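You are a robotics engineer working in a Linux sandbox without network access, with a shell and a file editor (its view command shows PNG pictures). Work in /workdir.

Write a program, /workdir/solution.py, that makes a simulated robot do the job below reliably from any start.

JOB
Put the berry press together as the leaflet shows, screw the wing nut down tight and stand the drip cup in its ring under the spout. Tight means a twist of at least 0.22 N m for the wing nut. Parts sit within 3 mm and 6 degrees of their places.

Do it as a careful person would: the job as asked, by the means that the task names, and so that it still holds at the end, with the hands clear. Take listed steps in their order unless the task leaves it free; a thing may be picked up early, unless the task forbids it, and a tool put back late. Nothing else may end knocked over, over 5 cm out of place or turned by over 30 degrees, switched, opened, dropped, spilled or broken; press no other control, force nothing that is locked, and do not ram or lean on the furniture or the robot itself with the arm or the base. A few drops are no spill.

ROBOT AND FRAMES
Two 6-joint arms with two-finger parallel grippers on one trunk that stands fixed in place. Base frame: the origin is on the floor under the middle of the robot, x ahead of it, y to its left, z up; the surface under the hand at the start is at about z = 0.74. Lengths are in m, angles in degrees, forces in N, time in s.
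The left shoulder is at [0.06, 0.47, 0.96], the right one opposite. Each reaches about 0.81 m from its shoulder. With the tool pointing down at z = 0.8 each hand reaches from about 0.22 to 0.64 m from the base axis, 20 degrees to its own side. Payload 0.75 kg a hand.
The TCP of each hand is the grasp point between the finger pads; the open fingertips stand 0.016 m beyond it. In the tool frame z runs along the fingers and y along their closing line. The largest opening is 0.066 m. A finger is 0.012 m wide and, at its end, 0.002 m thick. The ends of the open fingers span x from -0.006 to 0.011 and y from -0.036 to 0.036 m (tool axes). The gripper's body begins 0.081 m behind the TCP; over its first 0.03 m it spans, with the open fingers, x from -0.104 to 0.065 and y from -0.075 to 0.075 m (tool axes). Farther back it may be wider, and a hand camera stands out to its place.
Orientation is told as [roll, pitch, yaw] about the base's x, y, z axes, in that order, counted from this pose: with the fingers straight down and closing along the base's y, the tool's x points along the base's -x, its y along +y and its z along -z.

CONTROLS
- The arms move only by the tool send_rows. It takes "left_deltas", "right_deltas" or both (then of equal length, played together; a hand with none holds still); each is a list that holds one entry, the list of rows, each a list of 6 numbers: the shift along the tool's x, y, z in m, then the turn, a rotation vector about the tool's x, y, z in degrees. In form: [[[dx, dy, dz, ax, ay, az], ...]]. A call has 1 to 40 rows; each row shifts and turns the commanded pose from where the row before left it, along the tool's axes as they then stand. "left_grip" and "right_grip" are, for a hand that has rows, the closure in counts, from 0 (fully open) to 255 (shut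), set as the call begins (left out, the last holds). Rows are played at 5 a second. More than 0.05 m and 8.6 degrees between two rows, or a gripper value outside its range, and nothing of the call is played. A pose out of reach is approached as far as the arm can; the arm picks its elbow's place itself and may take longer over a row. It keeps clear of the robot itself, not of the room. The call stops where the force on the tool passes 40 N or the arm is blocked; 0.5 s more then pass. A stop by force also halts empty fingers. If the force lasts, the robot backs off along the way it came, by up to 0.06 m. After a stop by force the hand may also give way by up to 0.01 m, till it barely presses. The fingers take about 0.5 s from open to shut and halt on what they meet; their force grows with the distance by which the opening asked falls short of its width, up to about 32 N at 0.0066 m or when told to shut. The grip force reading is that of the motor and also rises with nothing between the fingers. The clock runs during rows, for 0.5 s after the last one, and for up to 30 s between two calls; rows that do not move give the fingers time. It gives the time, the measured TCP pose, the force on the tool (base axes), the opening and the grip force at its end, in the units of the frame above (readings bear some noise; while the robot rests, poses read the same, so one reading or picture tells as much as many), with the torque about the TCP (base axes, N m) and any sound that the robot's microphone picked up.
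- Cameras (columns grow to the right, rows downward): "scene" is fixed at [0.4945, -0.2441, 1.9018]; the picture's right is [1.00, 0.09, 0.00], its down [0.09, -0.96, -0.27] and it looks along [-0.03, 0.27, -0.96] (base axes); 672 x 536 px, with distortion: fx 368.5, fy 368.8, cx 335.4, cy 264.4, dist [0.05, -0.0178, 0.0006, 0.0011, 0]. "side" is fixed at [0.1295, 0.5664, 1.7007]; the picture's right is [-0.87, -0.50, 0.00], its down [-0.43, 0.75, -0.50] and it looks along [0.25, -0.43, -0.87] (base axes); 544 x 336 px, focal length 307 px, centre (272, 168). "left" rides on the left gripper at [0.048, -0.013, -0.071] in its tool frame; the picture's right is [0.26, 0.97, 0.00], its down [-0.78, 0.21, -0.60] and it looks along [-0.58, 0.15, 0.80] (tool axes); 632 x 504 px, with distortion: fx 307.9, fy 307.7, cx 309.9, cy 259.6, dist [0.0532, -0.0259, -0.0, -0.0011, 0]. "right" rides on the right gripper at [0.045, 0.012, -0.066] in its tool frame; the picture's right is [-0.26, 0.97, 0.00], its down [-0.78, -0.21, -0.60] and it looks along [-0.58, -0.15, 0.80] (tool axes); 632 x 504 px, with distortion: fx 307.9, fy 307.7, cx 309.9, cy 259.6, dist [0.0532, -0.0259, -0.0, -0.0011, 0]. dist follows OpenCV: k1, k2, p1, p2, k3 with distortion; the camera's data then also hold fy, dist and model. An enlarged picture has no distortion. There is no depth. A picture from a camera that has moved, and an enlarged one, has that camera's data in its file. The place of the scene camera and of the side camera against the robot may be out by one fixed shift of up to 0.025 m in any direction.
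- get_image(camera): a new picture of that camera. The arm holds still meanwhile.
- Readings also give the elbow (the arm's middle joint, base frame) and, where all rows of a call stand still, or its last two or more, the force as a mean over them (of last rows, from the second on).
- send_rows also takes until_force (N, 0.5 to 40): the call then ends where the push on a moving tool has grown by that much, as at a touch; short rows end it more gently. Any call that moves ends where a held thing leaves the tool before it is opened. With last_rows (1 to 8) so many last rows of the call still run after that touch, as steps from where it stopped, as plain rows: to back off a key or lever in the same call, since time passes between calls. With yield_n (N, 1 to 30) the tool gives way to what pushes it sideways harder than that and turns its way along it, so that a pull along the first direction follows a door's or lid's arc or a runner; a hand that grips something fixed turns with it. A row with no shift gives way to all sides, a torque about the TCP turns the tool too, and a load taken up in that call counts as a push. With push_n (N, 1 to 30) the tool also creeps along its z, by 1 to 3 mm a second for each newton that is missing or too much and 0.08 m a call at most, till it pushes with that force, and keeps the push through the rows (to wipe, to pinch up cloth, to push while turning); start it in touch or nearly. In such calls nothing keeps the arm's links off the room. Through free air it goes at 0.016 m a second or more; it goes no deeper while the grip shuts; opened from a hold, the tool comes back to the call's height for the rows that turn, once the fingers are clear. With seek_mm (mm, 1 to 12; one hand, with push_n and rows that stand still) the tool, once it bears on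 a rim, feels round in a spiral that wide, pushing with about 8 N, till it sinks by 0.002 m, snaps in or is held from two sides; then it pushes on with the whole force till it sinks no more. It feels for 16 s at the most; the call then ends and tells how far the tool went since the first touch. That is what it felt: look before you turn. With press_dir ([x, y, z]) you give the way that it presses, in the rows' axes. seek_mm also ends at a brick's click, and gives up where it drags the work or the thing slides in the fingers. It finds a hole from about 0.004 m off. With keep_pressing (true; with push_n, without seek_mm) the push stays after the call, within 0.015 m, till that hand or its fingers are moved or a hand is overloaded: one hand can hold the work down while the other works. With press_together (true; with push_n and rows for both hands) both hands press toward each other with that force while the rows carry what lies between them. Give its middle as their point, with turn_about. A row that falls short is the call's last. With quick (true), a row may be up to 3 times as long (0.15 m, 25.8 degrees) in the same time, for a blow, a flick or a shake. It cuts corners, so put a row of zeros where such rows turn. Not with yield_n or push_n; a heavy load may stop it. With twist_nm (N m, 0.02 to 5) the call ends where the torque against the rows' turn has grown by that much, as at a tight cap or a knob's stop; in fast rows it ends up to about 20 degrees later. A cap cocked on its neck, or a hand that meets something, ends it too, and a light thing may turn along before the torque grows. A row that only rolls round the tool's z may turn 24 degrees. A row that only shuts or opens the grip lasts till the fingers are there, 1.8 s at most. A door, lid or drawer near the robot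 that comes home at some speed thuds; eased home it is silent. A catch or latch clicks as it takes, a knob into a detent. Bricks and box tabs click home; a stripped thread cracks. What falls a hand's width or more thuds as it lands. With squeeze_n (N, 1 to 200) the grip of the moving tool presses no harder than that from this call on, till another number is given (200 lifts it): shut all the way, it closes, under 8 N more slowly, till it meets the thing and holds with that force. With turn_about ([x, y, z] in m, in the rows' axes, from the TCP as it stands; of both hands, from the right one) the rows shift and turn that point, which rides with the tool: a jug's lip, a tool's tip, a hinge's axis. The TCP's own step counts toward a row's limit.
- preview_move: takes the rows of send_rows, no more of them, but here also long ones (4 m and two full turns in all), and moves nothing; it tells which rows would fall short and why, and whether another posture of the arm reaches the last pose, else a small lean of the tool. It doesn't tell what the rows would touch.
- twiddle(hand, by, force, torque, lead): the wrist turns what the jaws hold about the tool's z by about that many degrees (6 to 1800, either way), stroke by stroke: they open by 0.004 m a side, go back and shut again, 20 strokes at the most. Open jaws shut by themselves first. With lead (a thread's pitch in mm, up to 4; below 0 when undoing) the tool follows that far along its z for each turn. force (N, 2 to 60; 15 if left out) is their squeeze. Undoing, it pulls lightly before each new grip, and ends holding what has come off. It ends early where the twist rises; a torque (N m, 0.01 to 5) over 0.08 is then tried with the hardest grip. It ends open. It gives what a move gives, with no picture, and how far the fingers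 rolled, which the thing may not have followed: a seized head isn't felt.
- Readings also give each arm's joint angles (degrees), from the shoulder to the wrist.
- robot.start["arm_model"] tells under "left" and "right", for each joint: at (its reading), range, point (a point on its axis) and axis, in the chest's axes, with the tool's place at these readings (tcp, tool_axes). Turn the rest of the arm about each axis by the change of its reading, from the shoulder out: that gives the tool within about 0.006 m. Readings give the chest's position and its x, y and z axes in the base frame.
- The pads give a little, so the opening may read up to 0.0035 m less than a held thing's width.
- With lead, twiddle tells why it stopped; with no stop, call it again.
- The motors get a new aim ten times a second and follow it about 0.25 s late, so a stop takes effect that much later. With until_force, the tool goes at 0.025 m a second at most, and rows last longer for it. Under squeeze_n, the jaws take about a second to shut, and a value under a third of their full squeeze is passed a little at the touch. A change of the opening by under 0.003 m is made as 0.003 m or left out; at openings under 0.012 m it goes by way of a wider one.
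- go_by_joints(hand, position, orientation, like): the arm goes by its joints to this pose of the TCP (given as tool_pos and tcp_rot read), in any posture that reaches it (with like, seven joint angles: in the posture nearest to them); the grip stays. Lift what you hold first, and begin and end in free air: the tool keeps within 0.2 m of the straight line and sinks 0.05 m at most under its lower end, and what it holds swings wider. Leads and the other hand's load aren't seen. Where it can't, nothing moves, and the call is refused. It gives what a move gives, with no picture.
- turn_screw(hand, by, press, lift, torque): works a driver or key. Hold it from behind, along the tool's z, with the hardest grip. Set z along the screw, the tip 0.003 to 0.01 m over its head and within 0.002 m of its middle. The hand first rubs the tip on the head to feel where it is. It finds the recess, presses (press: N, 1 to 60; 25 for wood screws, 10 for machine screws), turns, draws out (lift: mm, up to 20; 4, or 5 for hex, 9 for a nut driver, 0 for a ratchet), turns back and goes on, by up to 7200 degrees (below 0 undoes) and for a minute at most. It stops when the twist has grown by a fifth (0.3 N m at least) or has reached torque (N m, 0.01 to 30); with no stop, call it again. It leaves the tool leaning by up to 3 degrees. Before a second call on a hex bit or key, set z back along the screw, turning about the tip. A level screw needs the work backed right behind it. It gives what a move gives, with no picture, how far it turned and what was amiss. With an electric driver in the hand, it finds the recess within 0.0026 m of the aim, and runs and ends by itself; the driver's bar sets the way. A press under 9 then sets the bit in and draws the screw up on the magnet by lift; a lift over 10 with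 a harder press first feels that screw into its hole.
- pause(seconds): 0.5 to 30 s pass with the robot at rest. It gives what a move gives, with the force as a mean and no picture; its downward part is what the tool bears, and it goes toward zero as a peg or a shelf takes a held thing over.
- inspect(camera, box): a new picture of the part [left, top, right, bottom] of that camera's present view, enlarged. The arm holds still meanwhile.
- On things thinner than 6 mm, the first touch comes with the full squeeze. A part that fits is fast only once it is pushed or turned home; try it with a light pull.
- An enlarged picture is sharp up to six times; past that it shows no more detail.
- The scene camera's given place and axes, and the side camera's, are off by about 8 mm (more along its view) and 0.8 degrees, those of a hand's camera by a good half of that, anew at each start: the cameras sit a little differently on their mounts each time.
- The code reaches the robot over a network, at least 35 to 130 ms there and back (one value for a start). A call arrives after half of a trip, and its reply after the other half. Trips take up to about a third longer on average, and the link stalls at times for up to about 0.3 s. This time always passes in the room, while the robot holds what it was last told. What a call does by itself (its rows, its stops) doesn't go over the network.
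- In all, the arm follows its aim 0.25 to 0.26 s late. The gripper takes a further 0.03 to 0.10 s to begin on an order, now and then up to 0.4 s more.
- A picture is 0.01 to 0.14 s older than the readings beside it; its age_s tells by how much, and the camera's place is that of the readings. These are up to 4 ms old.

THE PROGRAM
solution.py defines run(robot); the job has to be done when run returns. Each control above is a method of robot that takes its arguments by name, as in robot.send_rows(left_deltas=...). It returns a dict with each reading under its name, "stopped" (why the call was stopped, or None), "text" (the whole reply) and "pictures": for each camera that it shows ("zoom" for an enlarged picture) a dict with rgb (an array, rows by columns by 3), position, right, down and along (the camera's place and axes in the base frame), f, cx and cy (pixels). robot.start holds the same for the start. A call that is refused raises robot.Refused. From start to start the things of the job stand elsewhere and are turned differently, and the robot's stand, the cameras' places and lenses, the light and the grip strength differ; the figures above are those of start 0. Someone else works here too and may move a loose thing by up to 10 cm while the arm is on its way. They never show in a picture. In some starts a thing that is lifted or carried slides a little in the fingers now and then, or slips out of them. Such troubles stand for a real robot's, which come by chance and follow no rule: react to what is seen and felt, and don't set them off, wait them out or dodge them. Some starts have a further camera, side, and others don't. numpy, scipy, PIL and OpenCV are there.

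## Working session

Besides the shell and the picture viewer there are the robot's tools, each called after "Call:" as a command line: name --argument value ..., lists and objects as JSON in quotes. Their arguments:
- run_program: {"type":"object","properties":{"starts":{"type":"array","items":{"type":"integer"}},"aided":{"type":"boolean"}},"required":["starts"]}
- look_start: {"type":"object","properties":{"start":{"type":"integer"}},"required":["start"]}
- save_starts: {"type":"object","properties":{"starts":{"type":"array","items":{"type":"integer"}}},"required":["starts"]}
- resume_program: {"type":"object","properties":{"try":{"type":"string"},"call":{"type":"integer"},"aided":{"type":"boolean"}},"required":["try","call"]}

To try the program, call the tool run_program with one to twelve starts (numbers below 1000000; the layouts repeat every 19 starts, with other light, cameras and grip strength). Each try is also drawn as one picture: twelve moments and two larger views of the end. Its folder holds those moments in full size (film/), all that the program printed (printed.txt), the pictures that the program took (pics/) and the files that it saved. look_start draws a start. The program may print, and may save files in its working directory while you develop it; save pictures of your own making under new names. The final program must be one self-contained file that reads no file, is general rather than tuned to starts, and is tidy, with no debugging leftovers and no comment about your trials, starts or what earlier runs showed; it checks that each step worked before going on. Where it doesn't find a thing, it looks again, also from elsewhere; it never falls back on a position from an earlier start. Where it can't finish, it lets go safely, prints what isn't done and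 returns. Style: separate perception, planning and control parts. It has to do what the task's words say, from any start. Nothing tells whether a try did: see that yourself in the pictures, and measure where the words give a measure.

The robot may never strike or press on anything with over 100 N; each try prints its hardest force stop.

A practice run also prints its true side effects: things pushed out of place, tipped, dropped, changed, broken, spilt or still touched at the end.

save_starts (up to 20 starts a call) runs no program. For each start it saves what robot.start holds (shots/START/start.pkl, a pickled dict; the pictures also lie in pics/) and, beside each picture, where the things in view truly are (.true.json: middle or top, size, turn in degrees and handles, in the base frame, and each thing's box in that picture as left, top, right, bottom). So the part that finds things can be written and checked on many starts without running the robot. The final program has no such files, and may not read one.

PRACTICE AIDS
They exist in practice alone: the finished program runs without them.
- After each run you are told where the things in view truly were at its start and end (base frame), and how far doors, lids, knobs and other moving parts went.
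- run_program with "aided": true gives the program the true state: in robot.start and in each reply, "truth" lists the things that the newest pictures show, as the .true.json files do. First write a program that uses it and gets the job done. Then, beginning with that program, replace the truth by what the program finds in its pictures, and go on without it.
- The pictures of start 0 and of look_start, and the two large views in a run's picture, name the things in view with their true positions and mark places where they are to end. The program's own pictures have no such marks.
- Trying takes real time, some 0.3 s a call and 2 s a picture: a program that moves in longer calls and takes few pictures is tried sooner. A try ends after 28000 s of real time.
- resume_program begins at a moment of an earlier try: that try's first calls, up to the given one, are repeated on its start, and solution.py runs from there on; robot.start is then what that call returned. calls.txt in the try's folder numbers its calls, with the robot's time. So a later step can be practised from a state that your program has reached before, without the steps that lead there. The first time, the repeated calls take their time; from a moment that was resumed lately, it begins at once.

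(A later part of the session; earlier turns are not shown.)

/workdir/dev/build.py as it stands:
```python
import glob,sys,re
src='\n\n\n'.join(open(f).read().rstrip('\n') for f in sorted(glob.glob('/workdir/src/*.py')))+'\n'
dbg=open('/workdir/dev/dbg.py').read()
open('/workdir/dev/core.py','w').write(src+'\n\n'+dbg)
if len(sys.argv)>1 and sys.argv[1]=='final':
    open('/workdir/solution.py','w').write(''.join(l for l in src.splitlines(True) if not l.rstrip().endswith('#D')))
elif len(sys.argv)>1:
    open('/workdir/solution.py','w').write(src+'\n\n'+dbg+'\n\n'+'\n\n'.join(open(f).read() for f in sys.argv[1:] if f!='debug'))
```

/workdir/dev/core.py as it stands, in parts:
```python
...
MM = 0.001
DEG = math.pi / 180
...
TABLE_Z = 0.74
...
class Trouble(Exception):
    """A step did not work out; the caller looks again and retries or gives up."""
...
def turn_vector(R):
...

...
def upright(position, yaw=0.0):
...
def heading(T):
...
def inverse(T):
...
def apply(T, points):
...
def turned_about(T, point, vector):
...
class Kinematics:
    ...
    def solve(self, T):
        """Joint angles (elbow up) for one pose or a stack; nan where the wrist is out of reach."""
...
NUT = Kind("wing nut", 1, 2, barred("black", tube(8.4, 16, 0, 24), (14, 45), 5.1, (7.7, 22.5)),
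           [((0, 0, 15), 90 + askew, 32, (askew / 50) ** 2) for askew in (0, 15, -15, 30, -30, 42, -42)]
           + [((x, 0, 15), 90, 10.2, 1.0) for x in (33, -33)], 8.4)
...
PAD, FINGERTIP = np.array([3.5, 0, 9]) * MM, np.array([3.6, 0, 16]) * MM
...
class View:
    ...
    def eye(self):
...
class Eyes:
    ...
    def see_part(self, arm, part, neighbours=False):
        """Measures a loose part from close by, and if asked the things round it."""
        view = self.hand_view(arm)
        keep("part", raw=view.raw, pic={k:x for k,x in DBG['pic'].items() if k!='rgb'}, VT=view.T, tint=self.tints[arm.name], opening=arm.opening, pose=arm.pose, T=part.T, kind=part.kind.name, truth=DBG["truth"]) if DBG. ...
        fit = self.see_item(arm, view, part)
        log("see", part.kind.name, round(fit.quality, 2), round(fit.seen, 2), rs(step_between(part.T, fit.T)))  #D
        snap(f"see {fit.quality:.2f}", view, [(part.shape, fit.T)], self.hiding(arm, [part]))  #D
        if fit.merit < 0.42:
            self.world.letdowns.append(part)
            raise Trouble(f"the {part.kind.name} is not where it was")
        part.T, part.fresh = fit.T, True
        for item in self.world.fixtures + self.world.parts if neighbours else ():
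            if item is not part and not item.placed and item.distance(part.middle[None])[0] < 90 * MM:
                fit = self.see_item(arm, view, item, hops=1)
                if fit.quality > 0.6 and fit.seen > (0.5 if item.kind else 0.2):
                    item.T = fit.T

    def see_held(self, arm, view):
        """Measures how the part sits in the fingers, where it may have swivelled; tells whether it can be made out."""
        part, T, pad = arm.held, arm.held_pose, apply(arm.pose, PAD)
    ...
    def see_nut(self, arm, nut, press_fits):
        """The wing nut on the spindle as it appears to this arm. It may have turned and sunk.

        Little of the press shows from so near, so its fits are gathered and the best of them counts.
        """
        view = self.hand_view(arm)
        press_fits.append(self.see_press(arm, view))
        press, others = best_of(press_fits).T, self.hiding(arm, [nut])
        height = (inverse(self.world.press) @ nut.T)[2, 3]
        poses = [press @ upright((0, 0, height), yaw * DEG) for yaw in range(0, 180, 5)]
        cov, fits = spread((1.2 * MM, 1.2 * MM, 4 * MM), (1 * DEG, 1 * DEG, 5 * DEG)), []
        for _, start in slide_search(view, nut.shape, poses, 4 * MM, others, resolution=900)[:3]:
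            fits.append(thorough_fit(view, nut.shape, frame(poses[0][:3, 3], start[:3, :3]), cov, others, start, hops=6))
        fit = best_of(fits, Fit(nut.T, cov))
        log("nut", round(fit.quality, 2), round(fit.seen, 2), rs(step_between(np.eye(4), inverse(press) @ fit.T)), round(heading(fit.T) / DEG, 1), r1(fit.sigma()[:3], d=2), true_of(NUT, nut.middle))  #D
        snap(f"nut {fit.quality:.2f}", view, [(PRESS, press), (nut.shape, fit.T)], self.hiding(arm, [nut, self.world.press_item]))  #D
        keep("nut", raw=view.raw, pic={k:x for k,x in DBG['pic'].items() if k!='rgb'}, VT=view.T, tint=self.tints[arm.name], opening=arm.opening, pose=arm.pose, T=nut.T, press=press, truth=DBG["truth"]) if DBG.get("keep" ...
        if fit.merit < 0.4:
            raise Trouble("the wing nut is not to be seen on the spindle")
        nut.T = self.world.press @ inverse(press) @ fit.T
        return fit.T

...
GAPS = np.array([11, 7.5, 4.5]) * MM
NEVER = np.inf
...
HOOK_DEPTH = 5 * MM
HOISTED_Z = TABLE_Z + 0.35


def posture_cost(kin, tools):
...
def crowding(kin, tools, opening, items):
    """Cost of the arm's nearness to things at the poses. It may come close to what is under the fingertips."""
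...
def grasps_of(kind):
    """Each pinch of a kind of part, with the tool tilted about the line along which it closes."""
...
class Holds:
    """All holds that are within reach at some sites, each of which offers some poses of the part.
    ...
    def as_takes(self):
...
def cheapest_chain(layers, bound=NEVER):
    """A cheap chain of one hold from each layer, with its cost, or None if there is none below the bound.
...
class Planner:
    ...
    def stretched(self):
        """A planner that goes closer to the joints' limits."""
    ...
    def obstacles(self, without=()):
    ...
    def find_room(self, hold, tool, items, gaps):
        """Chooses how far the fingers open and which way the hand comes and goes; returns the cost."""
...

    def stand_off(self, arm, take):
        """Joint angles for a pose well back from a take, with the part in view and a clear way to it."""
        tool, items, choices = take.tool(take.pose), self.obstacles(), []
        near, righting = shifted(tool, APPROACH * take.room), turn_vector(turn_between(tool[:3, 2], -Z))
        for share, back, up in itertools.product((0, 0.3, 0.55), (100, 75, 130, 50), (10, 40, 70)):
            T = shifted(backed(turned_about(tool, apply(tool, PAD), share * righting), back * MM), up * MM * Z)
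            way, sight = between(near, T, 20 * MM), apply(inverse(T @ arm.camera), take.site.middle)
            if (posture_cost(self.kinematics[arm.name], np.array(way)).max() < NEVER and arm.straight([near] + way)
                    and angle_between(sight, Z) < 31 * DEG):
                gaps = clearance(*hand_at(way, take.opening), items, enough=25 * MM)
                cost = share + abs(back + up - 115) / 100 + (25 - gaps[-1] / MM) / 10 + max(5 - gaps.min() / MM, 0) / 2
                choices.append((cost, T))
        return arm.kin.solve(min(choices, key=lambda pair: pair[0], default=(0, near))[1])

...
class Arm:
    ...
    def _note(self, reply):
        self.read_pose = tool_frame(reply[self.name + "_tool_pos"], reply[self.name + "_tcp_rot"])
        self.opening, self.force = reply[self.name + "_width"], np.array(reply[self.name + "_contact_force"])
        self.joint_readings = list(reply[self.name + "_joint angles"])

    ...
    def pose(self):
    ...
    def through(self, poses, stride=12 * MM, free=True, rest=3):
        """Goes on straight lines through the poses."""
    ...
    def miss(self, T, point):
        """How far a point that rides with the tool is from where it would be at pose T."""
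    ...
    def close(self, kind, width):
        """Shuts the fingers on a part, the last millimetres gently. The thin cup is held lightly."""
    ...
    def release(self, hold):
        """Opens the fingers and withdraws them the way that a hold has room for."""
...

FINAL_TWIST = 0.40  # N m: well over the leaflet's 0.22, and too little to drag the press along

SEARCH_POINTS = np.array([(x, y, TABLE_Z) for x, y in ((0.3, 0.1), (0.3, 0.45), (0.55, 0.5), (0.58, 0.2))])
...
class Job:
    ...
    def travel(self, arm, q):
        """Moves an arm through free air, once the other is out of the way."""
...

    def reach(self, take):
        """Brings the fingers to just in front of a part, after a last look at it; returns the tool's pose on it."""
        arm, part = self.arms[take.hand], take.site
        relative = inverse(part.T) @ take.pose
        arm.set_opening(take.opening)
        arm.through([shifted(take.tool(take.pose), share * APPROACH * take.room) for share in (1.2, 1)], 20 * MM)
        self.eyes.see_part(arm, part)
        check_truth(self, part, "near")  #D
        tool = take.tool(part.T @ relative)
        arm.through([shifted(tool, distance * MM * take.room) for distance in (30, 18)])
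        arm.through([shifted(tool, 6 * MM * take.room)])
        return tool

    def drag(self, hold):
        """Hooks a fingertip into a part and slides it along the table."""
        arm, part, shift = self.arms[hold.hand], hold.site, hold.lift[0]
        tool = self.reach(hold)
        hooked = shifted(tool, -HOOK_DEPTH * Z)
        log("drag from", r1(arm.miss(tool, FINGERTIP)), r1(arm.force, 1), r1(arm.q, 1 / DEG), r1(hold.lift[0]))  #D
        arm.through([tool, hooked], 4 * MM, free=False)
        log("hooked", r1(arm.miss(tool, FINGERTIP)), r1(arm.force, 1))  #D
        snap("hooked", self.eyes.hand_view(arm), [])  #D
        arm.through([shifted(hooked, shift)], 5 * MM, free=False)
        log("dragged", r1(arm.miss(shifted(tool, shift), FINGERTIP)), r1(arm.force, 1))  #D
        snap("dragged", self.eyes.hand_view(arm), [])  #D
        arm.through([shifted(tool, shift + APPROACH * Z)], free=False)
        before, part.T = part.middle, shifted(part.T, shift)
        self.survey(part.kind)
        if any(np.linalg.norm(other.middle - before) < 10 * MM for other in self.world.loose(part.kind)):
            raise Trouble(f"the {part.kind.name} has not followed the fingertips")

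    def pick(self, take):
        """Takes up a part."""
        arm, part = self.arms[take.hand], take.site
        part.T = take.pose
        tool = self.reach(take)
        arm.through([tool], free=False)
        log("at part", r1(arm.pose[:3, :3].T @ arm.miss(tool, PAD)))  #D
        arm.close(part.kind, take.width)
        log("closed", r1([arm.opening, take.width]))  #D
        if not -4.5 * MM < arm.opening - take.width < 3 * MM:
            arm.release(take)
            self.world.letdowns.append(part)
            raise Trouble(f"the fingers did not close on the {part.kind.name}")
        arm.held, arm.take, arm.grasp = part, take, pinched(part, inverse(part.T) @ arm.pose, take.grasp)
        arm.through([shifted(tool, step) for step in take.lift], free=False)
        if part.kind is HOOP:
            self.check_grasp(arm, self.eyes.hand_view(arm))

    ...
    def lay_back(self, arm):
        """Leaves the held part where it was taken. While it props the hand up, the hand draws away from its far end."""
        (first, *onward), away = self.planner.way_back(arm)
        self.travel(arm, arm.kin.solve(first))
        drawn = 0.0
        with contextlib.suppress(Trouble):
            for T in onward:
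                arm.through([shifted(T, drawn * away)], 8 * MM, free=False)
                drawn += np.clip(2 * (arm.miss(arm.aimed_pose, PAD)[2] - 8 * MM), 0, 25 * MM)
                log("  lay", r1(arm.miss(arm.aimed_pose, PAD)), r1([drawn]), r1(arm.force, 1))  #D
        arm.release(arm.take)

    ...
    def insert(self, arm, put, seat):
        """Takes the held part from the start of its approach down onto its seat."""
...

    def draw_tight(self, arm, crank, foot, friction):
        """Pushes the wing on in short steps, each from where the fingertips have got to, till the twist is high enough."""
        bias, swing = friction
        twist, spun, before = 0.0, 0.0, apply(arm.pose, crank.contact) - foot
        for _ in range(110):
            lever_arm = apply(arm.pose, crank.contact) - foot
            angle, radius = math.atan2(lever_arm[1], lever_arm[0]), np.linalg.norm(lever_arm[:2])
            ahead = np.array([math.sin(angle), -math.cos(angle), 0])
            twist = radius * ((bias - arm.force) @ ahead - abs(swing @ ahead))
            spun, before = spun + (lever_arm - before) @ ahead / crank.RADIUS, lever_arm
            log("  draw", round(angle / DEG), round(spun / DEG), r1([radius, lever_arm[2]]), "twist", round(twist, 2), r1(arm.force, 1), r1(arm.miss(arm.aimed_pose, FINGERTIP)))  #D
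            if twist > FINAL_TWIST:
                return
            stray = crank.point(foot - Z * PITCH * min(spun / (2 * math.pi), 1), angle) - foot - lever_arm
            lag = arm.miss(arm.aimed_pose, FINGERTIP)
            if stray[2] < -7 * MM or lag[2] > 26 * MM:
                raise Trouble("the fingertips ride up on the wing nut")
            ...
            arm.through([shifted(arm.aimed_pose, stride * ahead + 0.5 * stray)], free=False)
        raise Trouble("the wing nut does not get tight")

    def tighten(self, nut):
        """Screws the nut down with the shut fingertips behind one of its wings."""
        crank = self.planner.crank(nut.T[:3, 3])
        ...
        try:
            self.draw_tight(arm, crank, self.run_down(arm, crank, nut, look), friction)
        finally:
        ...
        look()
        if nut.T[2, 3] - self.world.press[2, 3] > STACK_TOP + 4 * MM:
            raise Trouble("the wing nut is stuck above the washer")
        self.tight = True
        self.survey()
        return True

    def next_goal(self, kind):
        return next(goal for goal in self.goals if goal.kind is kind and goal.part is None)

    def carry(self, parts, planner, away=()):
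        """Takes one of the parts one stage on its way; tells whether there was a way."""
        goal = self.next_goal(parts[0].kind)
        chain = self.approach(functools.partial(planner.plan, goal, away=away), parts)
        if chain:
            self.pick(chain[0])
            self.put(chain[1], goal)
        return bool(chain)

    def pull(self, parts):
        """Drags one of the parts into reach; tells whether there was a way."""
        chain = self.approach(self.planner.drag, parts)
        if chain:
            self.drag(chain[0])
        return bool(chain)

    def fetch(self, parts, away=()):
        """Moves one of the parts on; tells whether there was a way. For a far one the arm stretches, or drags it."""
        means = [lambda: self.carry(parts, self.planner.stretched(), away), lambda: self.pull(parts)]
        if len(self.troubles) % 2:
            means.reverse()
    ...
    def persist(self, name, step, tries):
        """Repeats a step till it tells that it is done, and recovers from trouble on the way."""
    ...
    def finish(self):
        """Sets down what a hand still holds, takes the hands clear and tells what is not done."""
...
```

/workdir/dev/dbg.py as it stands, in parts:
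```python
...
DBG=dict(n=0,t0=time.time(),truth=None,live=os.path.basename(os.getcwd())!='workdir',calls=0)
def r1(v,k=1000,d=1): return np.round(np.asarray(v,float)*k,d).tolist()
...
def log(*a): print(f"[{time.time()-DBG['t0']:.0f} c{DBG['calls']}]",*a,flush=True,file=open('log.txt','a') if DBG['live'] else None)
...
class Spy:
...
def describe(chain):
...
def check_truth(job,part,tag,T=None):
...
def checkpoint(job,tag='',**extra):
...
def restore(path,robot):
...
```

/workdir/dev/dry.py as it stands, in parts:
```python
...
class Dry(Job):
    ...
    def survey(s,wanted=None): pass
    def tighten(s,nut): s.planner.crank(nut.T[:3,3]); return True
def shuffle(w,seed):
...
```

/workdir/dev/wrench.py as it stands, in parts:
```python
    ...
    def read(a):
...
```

```bash
cd /workdir; cp -r src src_056; cat > /tmp/e.py <<'EOF'
import sys; sys.path.insert(0,'dev'); from ed import *
sub('42','HOISTED_Z = TABLE_Z + 0.35\n','HOISTED_Z = TABLE_Z + 0.35\nSTROKE = 36 * DEG\n')
sub('42','''    def stand_off(self, arm, take):''','''    def wring(self, nut):
        """A hold on the hub of the nut on the spindle, from which the hand can turn it on by a stroke."""
        items = self.obstacles([nut])
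        way = [turned_about(np.eye(4), nut.middle, -share * STROKE * Z) for share in (0.5, 1)]

        def check(hold):
            kin, tool = self.kinematics[hold.hand], hold.tool(hold.pose)
            if hold.width < 20 * MM or np.abs(np.diff(kin.solve(np.array([tool, *(way @ tool)])), axis=0)).max() > 60 * DEG:
                return NEVER
            return max(self.find_room(hold, tool, self.obstacles(), GAPS), crowding(kin, way @ tool, hold.width, items))

        chain = cheapest_chain([Holds(self.kinematics, grasps_of(NUT), [nut], [nut.T @ NUT.turns], way, check).as_takes()])[0]
        if chain is None:
            raise Trouble("no hand can grip the wing nut on the spindle")
        return chain[0]

    def stand_off(self, arm, take):''')
sub('50','''        self.joint_readings = list(reply[self.name + "_joint angles"])''','''        self.torque = np.array(reply[self.name + "_wrist_torque"])
        self.joint_readings = list(reply[self.name + "_joint angles"])''')
sub('38','''        height = (inverse(self.world.press) @ nut.T)[2, 3]
        poses = [press @ upright((0, 0, height), yaw * DEG) for yaw in range(0, 180, 5)]''','''        last = inverse(self.world.press) @ nut.T
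        poses = [press @ upright((0, 0, last[2, 3]), heading(last) + yaw * DEG) for yaw in range(-90, 90, 5)]''')
sub('38','''        """Measures a loose part from close by, and if asked the things round it."""''','''        """Measures a loose part from close by, and if asked the things round it; returns the part's pose."""''')
sub('38','''                    item.T = fit.T

    def see_held''','''                    item.T = fit.T
        return part.T

    def see_held''')
sub('60','''FINAL_TWIST = 0.40  # N m: well over the leaflet's 0.22, and too little to drag the press along
''','''SNUG_TWIST = 0.30  # N m, as roughly felt by the arm that cranks the nut
FINAL_TWIST = 0.45  # N m, as felt by the wrist: well over the 0.22 that count as tight
''')
sub('60','''    def reach(self, take):
        """Brings the fingers to just in front of a part, after a last look at it; returns the tool's pose on it."""''','''    def reach(self, take, look):
        """Brings the fingers to just in front of a part, after a last look at it; returns the tool's pose on it."""''')
sub('60','''        self.eyes.see_part(arm, part)
        check_truth(self, part, "near")  #D
        tool = take.tool(part.T @ relative)
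''','''        tool = take.tool(look(arm, part) @ relative)
        check_truth(self, part, "near")  #D
''')
sub('60','tool = self.reach(hold)\n','tool = self.reach(hold, self.eyes.see_part)\n')
sub('60','''        tool = self.reach(take)
        arm.through([tool], free=False)
        log("at part", r1(arm.pose[:3, :3].T @ arm.miss(tool, PAD)))  #D
        arm.close(part.kind, take.width)
        log("closed", r1([arm.opening, take.width]))  #D
        if not -4.5 * MM < arm.opening - take.width < 3 * MM:
            arm.release(take)
            self.world.letdowns.append(part)
            raise Trouble(f"the fingers did not close on the {part.kind.name}")
''','''        tool = self.grip(take, self.eyes.see_part)
''')
sub('60','''    def pick(self, take):''','''    def grip(self, take, look):
        """Shuts the fingers on a part, after a last look at it; returns the tool's pose on it."""
        arm, part = self.arms[take.hand], take.site
        tool = self.reach(take, look)
        arm.through([tool], free=False)
        log("at part", r1(arm.pose[:3, :3].T @ arm.miss(tool, PAD)), r1(arm.torque, 1, 2), r1(arm.force, 1))  #D
        arm.close(part.kind, take.width)
        log("closed", r1([arm.opening, take.width]), r1(arm.torque, 1, 2), r1(arm.force, 1))  #D
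        if not -4.5 * MM < arm.opening - take.width < 3 * MM:
            arm.release(take)
            self.world.letdowns.append(part)
            raise Trouble(f"the fingers did not close on the {part.kind.name}")
        return tool

    def pick(self, take):''')
sub('60','''    def draw_tight(self, arm, crank, foot, friction):
        """Pushes the wing on in short steps, each from where the fingertips have got to, till the twist is high enough."""''','''    def draw_snug(self, arm, crank, foot, friction):
        """Pushes the wing on in short steps, each from where the fingertips have got to, till the nut resists."""''')
sub('60','if twist > FINAL_TWIST:\n                return\n','if twist > SNUG_TWIST:\n                return\n')
sub('60','"the wing nut does not get tight"','"the wing nut does not get snug"')
sub('60','''    def tighten(self, nut):
        """Screws''','''    def screw_down(self, nut):
        """Screws''')
sub('60','self.draw_tight(','self.draw_snug(')
sub('60','''            raise Trouble("the wing nut is stuck above the washer")
        self.tight = True
        self.survey()
        return True
''','''            raise Trouble("the wing nut is stuck above the washer")
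        return True

    def tighten(self, nut):
        """Grips the nut by its hub and turns it on by a stroke at most; tells whether the wrist has felt the final twist."""
        planner, look = self.planner.stretched(), functools.partial(self.eyes.see_nut, press_fits=[])
        hold = planner.wring(nut)
        log("=====", describe([hold]))  #D
        arm = self.arms[hold.hand]
        self.travel(arm, planner.stand_off(arm, hold))
        look(arm, nut)
        hold.pose = min(nut.T @ NUT.turns, key=lambda T: np.linalg.norm(T - hold.pose))
        tool = self.grip(hold, look)
        try:
            for angle in np.linspace(0, STROKE, 19)[1:]:
                arm.through([turned_about(tool, apply(tool, PAD), -angle * Z)], free=False)
                log("  wring", round(angle / DEG), round(-turn_vector(arm.pose[:3, :3] @ tool[:3, :3].T)[2] / DEG, 1), r1(arm.torque, 1, 2), round(arm.torque @ arm.pose[:3, 2] / arm.pose[2, 2], 2), r1(arm.force, 1), r1(arm.aimed_q - arm.q, 1 / DEG), round(arm.opening / MM, 1))  #D
                if arm.torque[2] > FINAL_TWIST:
                    self.tight = True
                    break
        finally:
            arm.through([arm.pose], free=False)
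            arm.release(hold)
        look(arm, nut)
        if self.tight:
            self.survey()
        return self.tight
''')
sub('60','''                with contextlib.suppress(Trouble):
                    self.persist("tightening", functools.partial(self.tighten, goal.part), 5)
''','''                for name, step, tries in (("screwing down", self.screw_down, 4), ("tightening", self.tighten, 16)):
                    with contextlib.suppress(Trouble):
                        self.persist(name, functools.partial(step, goal.part), tries)
''')
EOF
python3 /tmp/e.py; cat > dev/e_tight.py <<'EOF'
import traceback,glob
def run(robot):
    DBG['keep']=False; name=open('/workdir/dev/which.txt').read().split(); s=os.getcwd().split('_')[-1]
    d='/workdir/runs/'+[n for n in name if n.endswith(s)][0]
    job,ex=restore(glob.glob(d+'/ck*_nut_on.pkl')[0],Spy(robot))
    try:
        goal=[g for g in job.goals if g.kind is NUT][0]
        job.persist("down", functools.partial(job.screw_down, goal.part), 4)
        checkpoint(job,'snug')
        job.persist("tightening", functools.partial(job.tighten, goal.part), 16)
        job.finish()
    except Exception: log(traceback.format_exc()); print('EXC')
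EOF
echo "051_start73 051_start64 051_start65 049_start55 048_start57" > dev/which.txt; ls runs/051_start{73,64,65}/ck*nut_on* runs/049_start55/ck*nut_on* runs/048_start57/ck*nut_on*; grep -n "def r1" -A3 dev/dbg.py; python3 dev/build.py dev/e_tight.py; sed -i 's/def tighten(s,nut): s.planner.crank(nut.T\[:3,3\]); return True/def screw_down(s,nut): s.planner.crank(nut.T[:3,3]); return True\n    def tighten(s,nut): s.planner.stretched().wring(nut); return True/' dev/dry.py
```

```text
runs/048_start57/ck0627_nut_on.pkl
runs/049_start55/ck0702_nut_on.pkl
runs/051_start64/ck0664_nut_on.pkl
runs/051_start65/ck0699_nut_on.pkl
runs/051_start73/ck0712_nut_on.pkl
3:def r1(v,k=1000,d=1): return np.round(np.asarray(v,float)*k,d).tolist()
4-def rs(s): return f'{r1(s[:3])}mm {r1(s[3:],1/DEG)}deg'
5-def log(*a): print(f"[{time.time()-DBG['t0']:.0f} c{DBG['calls']}]",*a,flush=True,file=open('log.txt','a') if DBG['live'] else None)
6-def snap(tag,view,items,others=()):
```

Call:
resume_program --try "051_start73" --call 712

```text
start 73: the program ran to its end; ended at 1834 s after 368 calls; force stops 0; side effects: none; picture: runs/057_start73/film.png
truly, at the start (base frame, m): sieve disc middle [0.327, -0.034, 0.759], turned 164.0 degrees; basket stave middle [0.5, 0.693, 0.779], turned -98.0 degrees; basket stave middle [0.275, 0.287, 0.779], turned -43.0 degrees; basket stave middle [0.293, 0.585, 0.787], turned -18.0 degrees; basket stave middle [0.495, 0.405, 0.787], turned 67.0 degrees; basket stave middle [0.357, 0.621, 0.787], turned -142.0 degrees; basket stave middle [0.43, 0.411, 0.787], turned -124.0 degrees; basket stave middle [0.559, 0.418, 0.787], turned 131.0 degrees; basket stave middle [0.647, 0.344, 0.779], turned -137.0 degrees; steel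 hoop middle [0.535, 0.539, 0.764], turned 164.0 degrees; press plate middle [0.343, -0.199, 0.778], turned -180.0 degrees; spacer block middle [0.633, 0.054, 0.745], turned -43.0 degrees; spacer block middle [0.528, -0.337, 0.745], turned -163.0 degrees; thrust washer middle [0.458, -0.21, 0.76], turned -90.0 degrees; drip cup middle [0.453, -0.007, 0.765], turned 18.0 degrees; wing nut middle [0.63, 0.236, 0.752], turned 166.0 degrees
truly, at the end (base frame, m): basket stave middle [0.438, 0.165, 0.853], turned 90.0 degrees; basket stave middle [0.4, 0.181, 0.853], turned -135.0 degrees; basket stave middle [0.399, 0.259, 0.853], turned -45.0 degrees; basket stave middle [0.493, 0.22, 0.853], turned 180.0 degrees; basket stave middle [0.438, 0.275, 0.853], turned -90.0 degrees; basket stave middle [0.383, 0.22, 0.853], turned 0.0 degrees; basket stave middle [0.477, 0.181, 0.853], turned 135.0 degrees; basket stave middle [0.477, 0.259, 0.853], turned -135.0 degrees; steel hoop middle [0.438, 0.221, 0.881], turned 90.0 degrees; press plate middle [0.438, 0.219, 0.866], turned 105.0 degrees; spacer block middle [0.439, 0.219, 0.901], turned 170.0 degrees; spacer block middle [0.439, 0.22, 0.912], turned 10.0 degrees; thrust washer middle [0.438, 0.22, 0.922], turned 122.0 degrees; drip cup middle [0.453, -0.007, 0.765], turned 18.0 degrees; wing nut middle [0.438, 0.22, 0.938], turned 122.0 degrees
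Not done: drip cup
```

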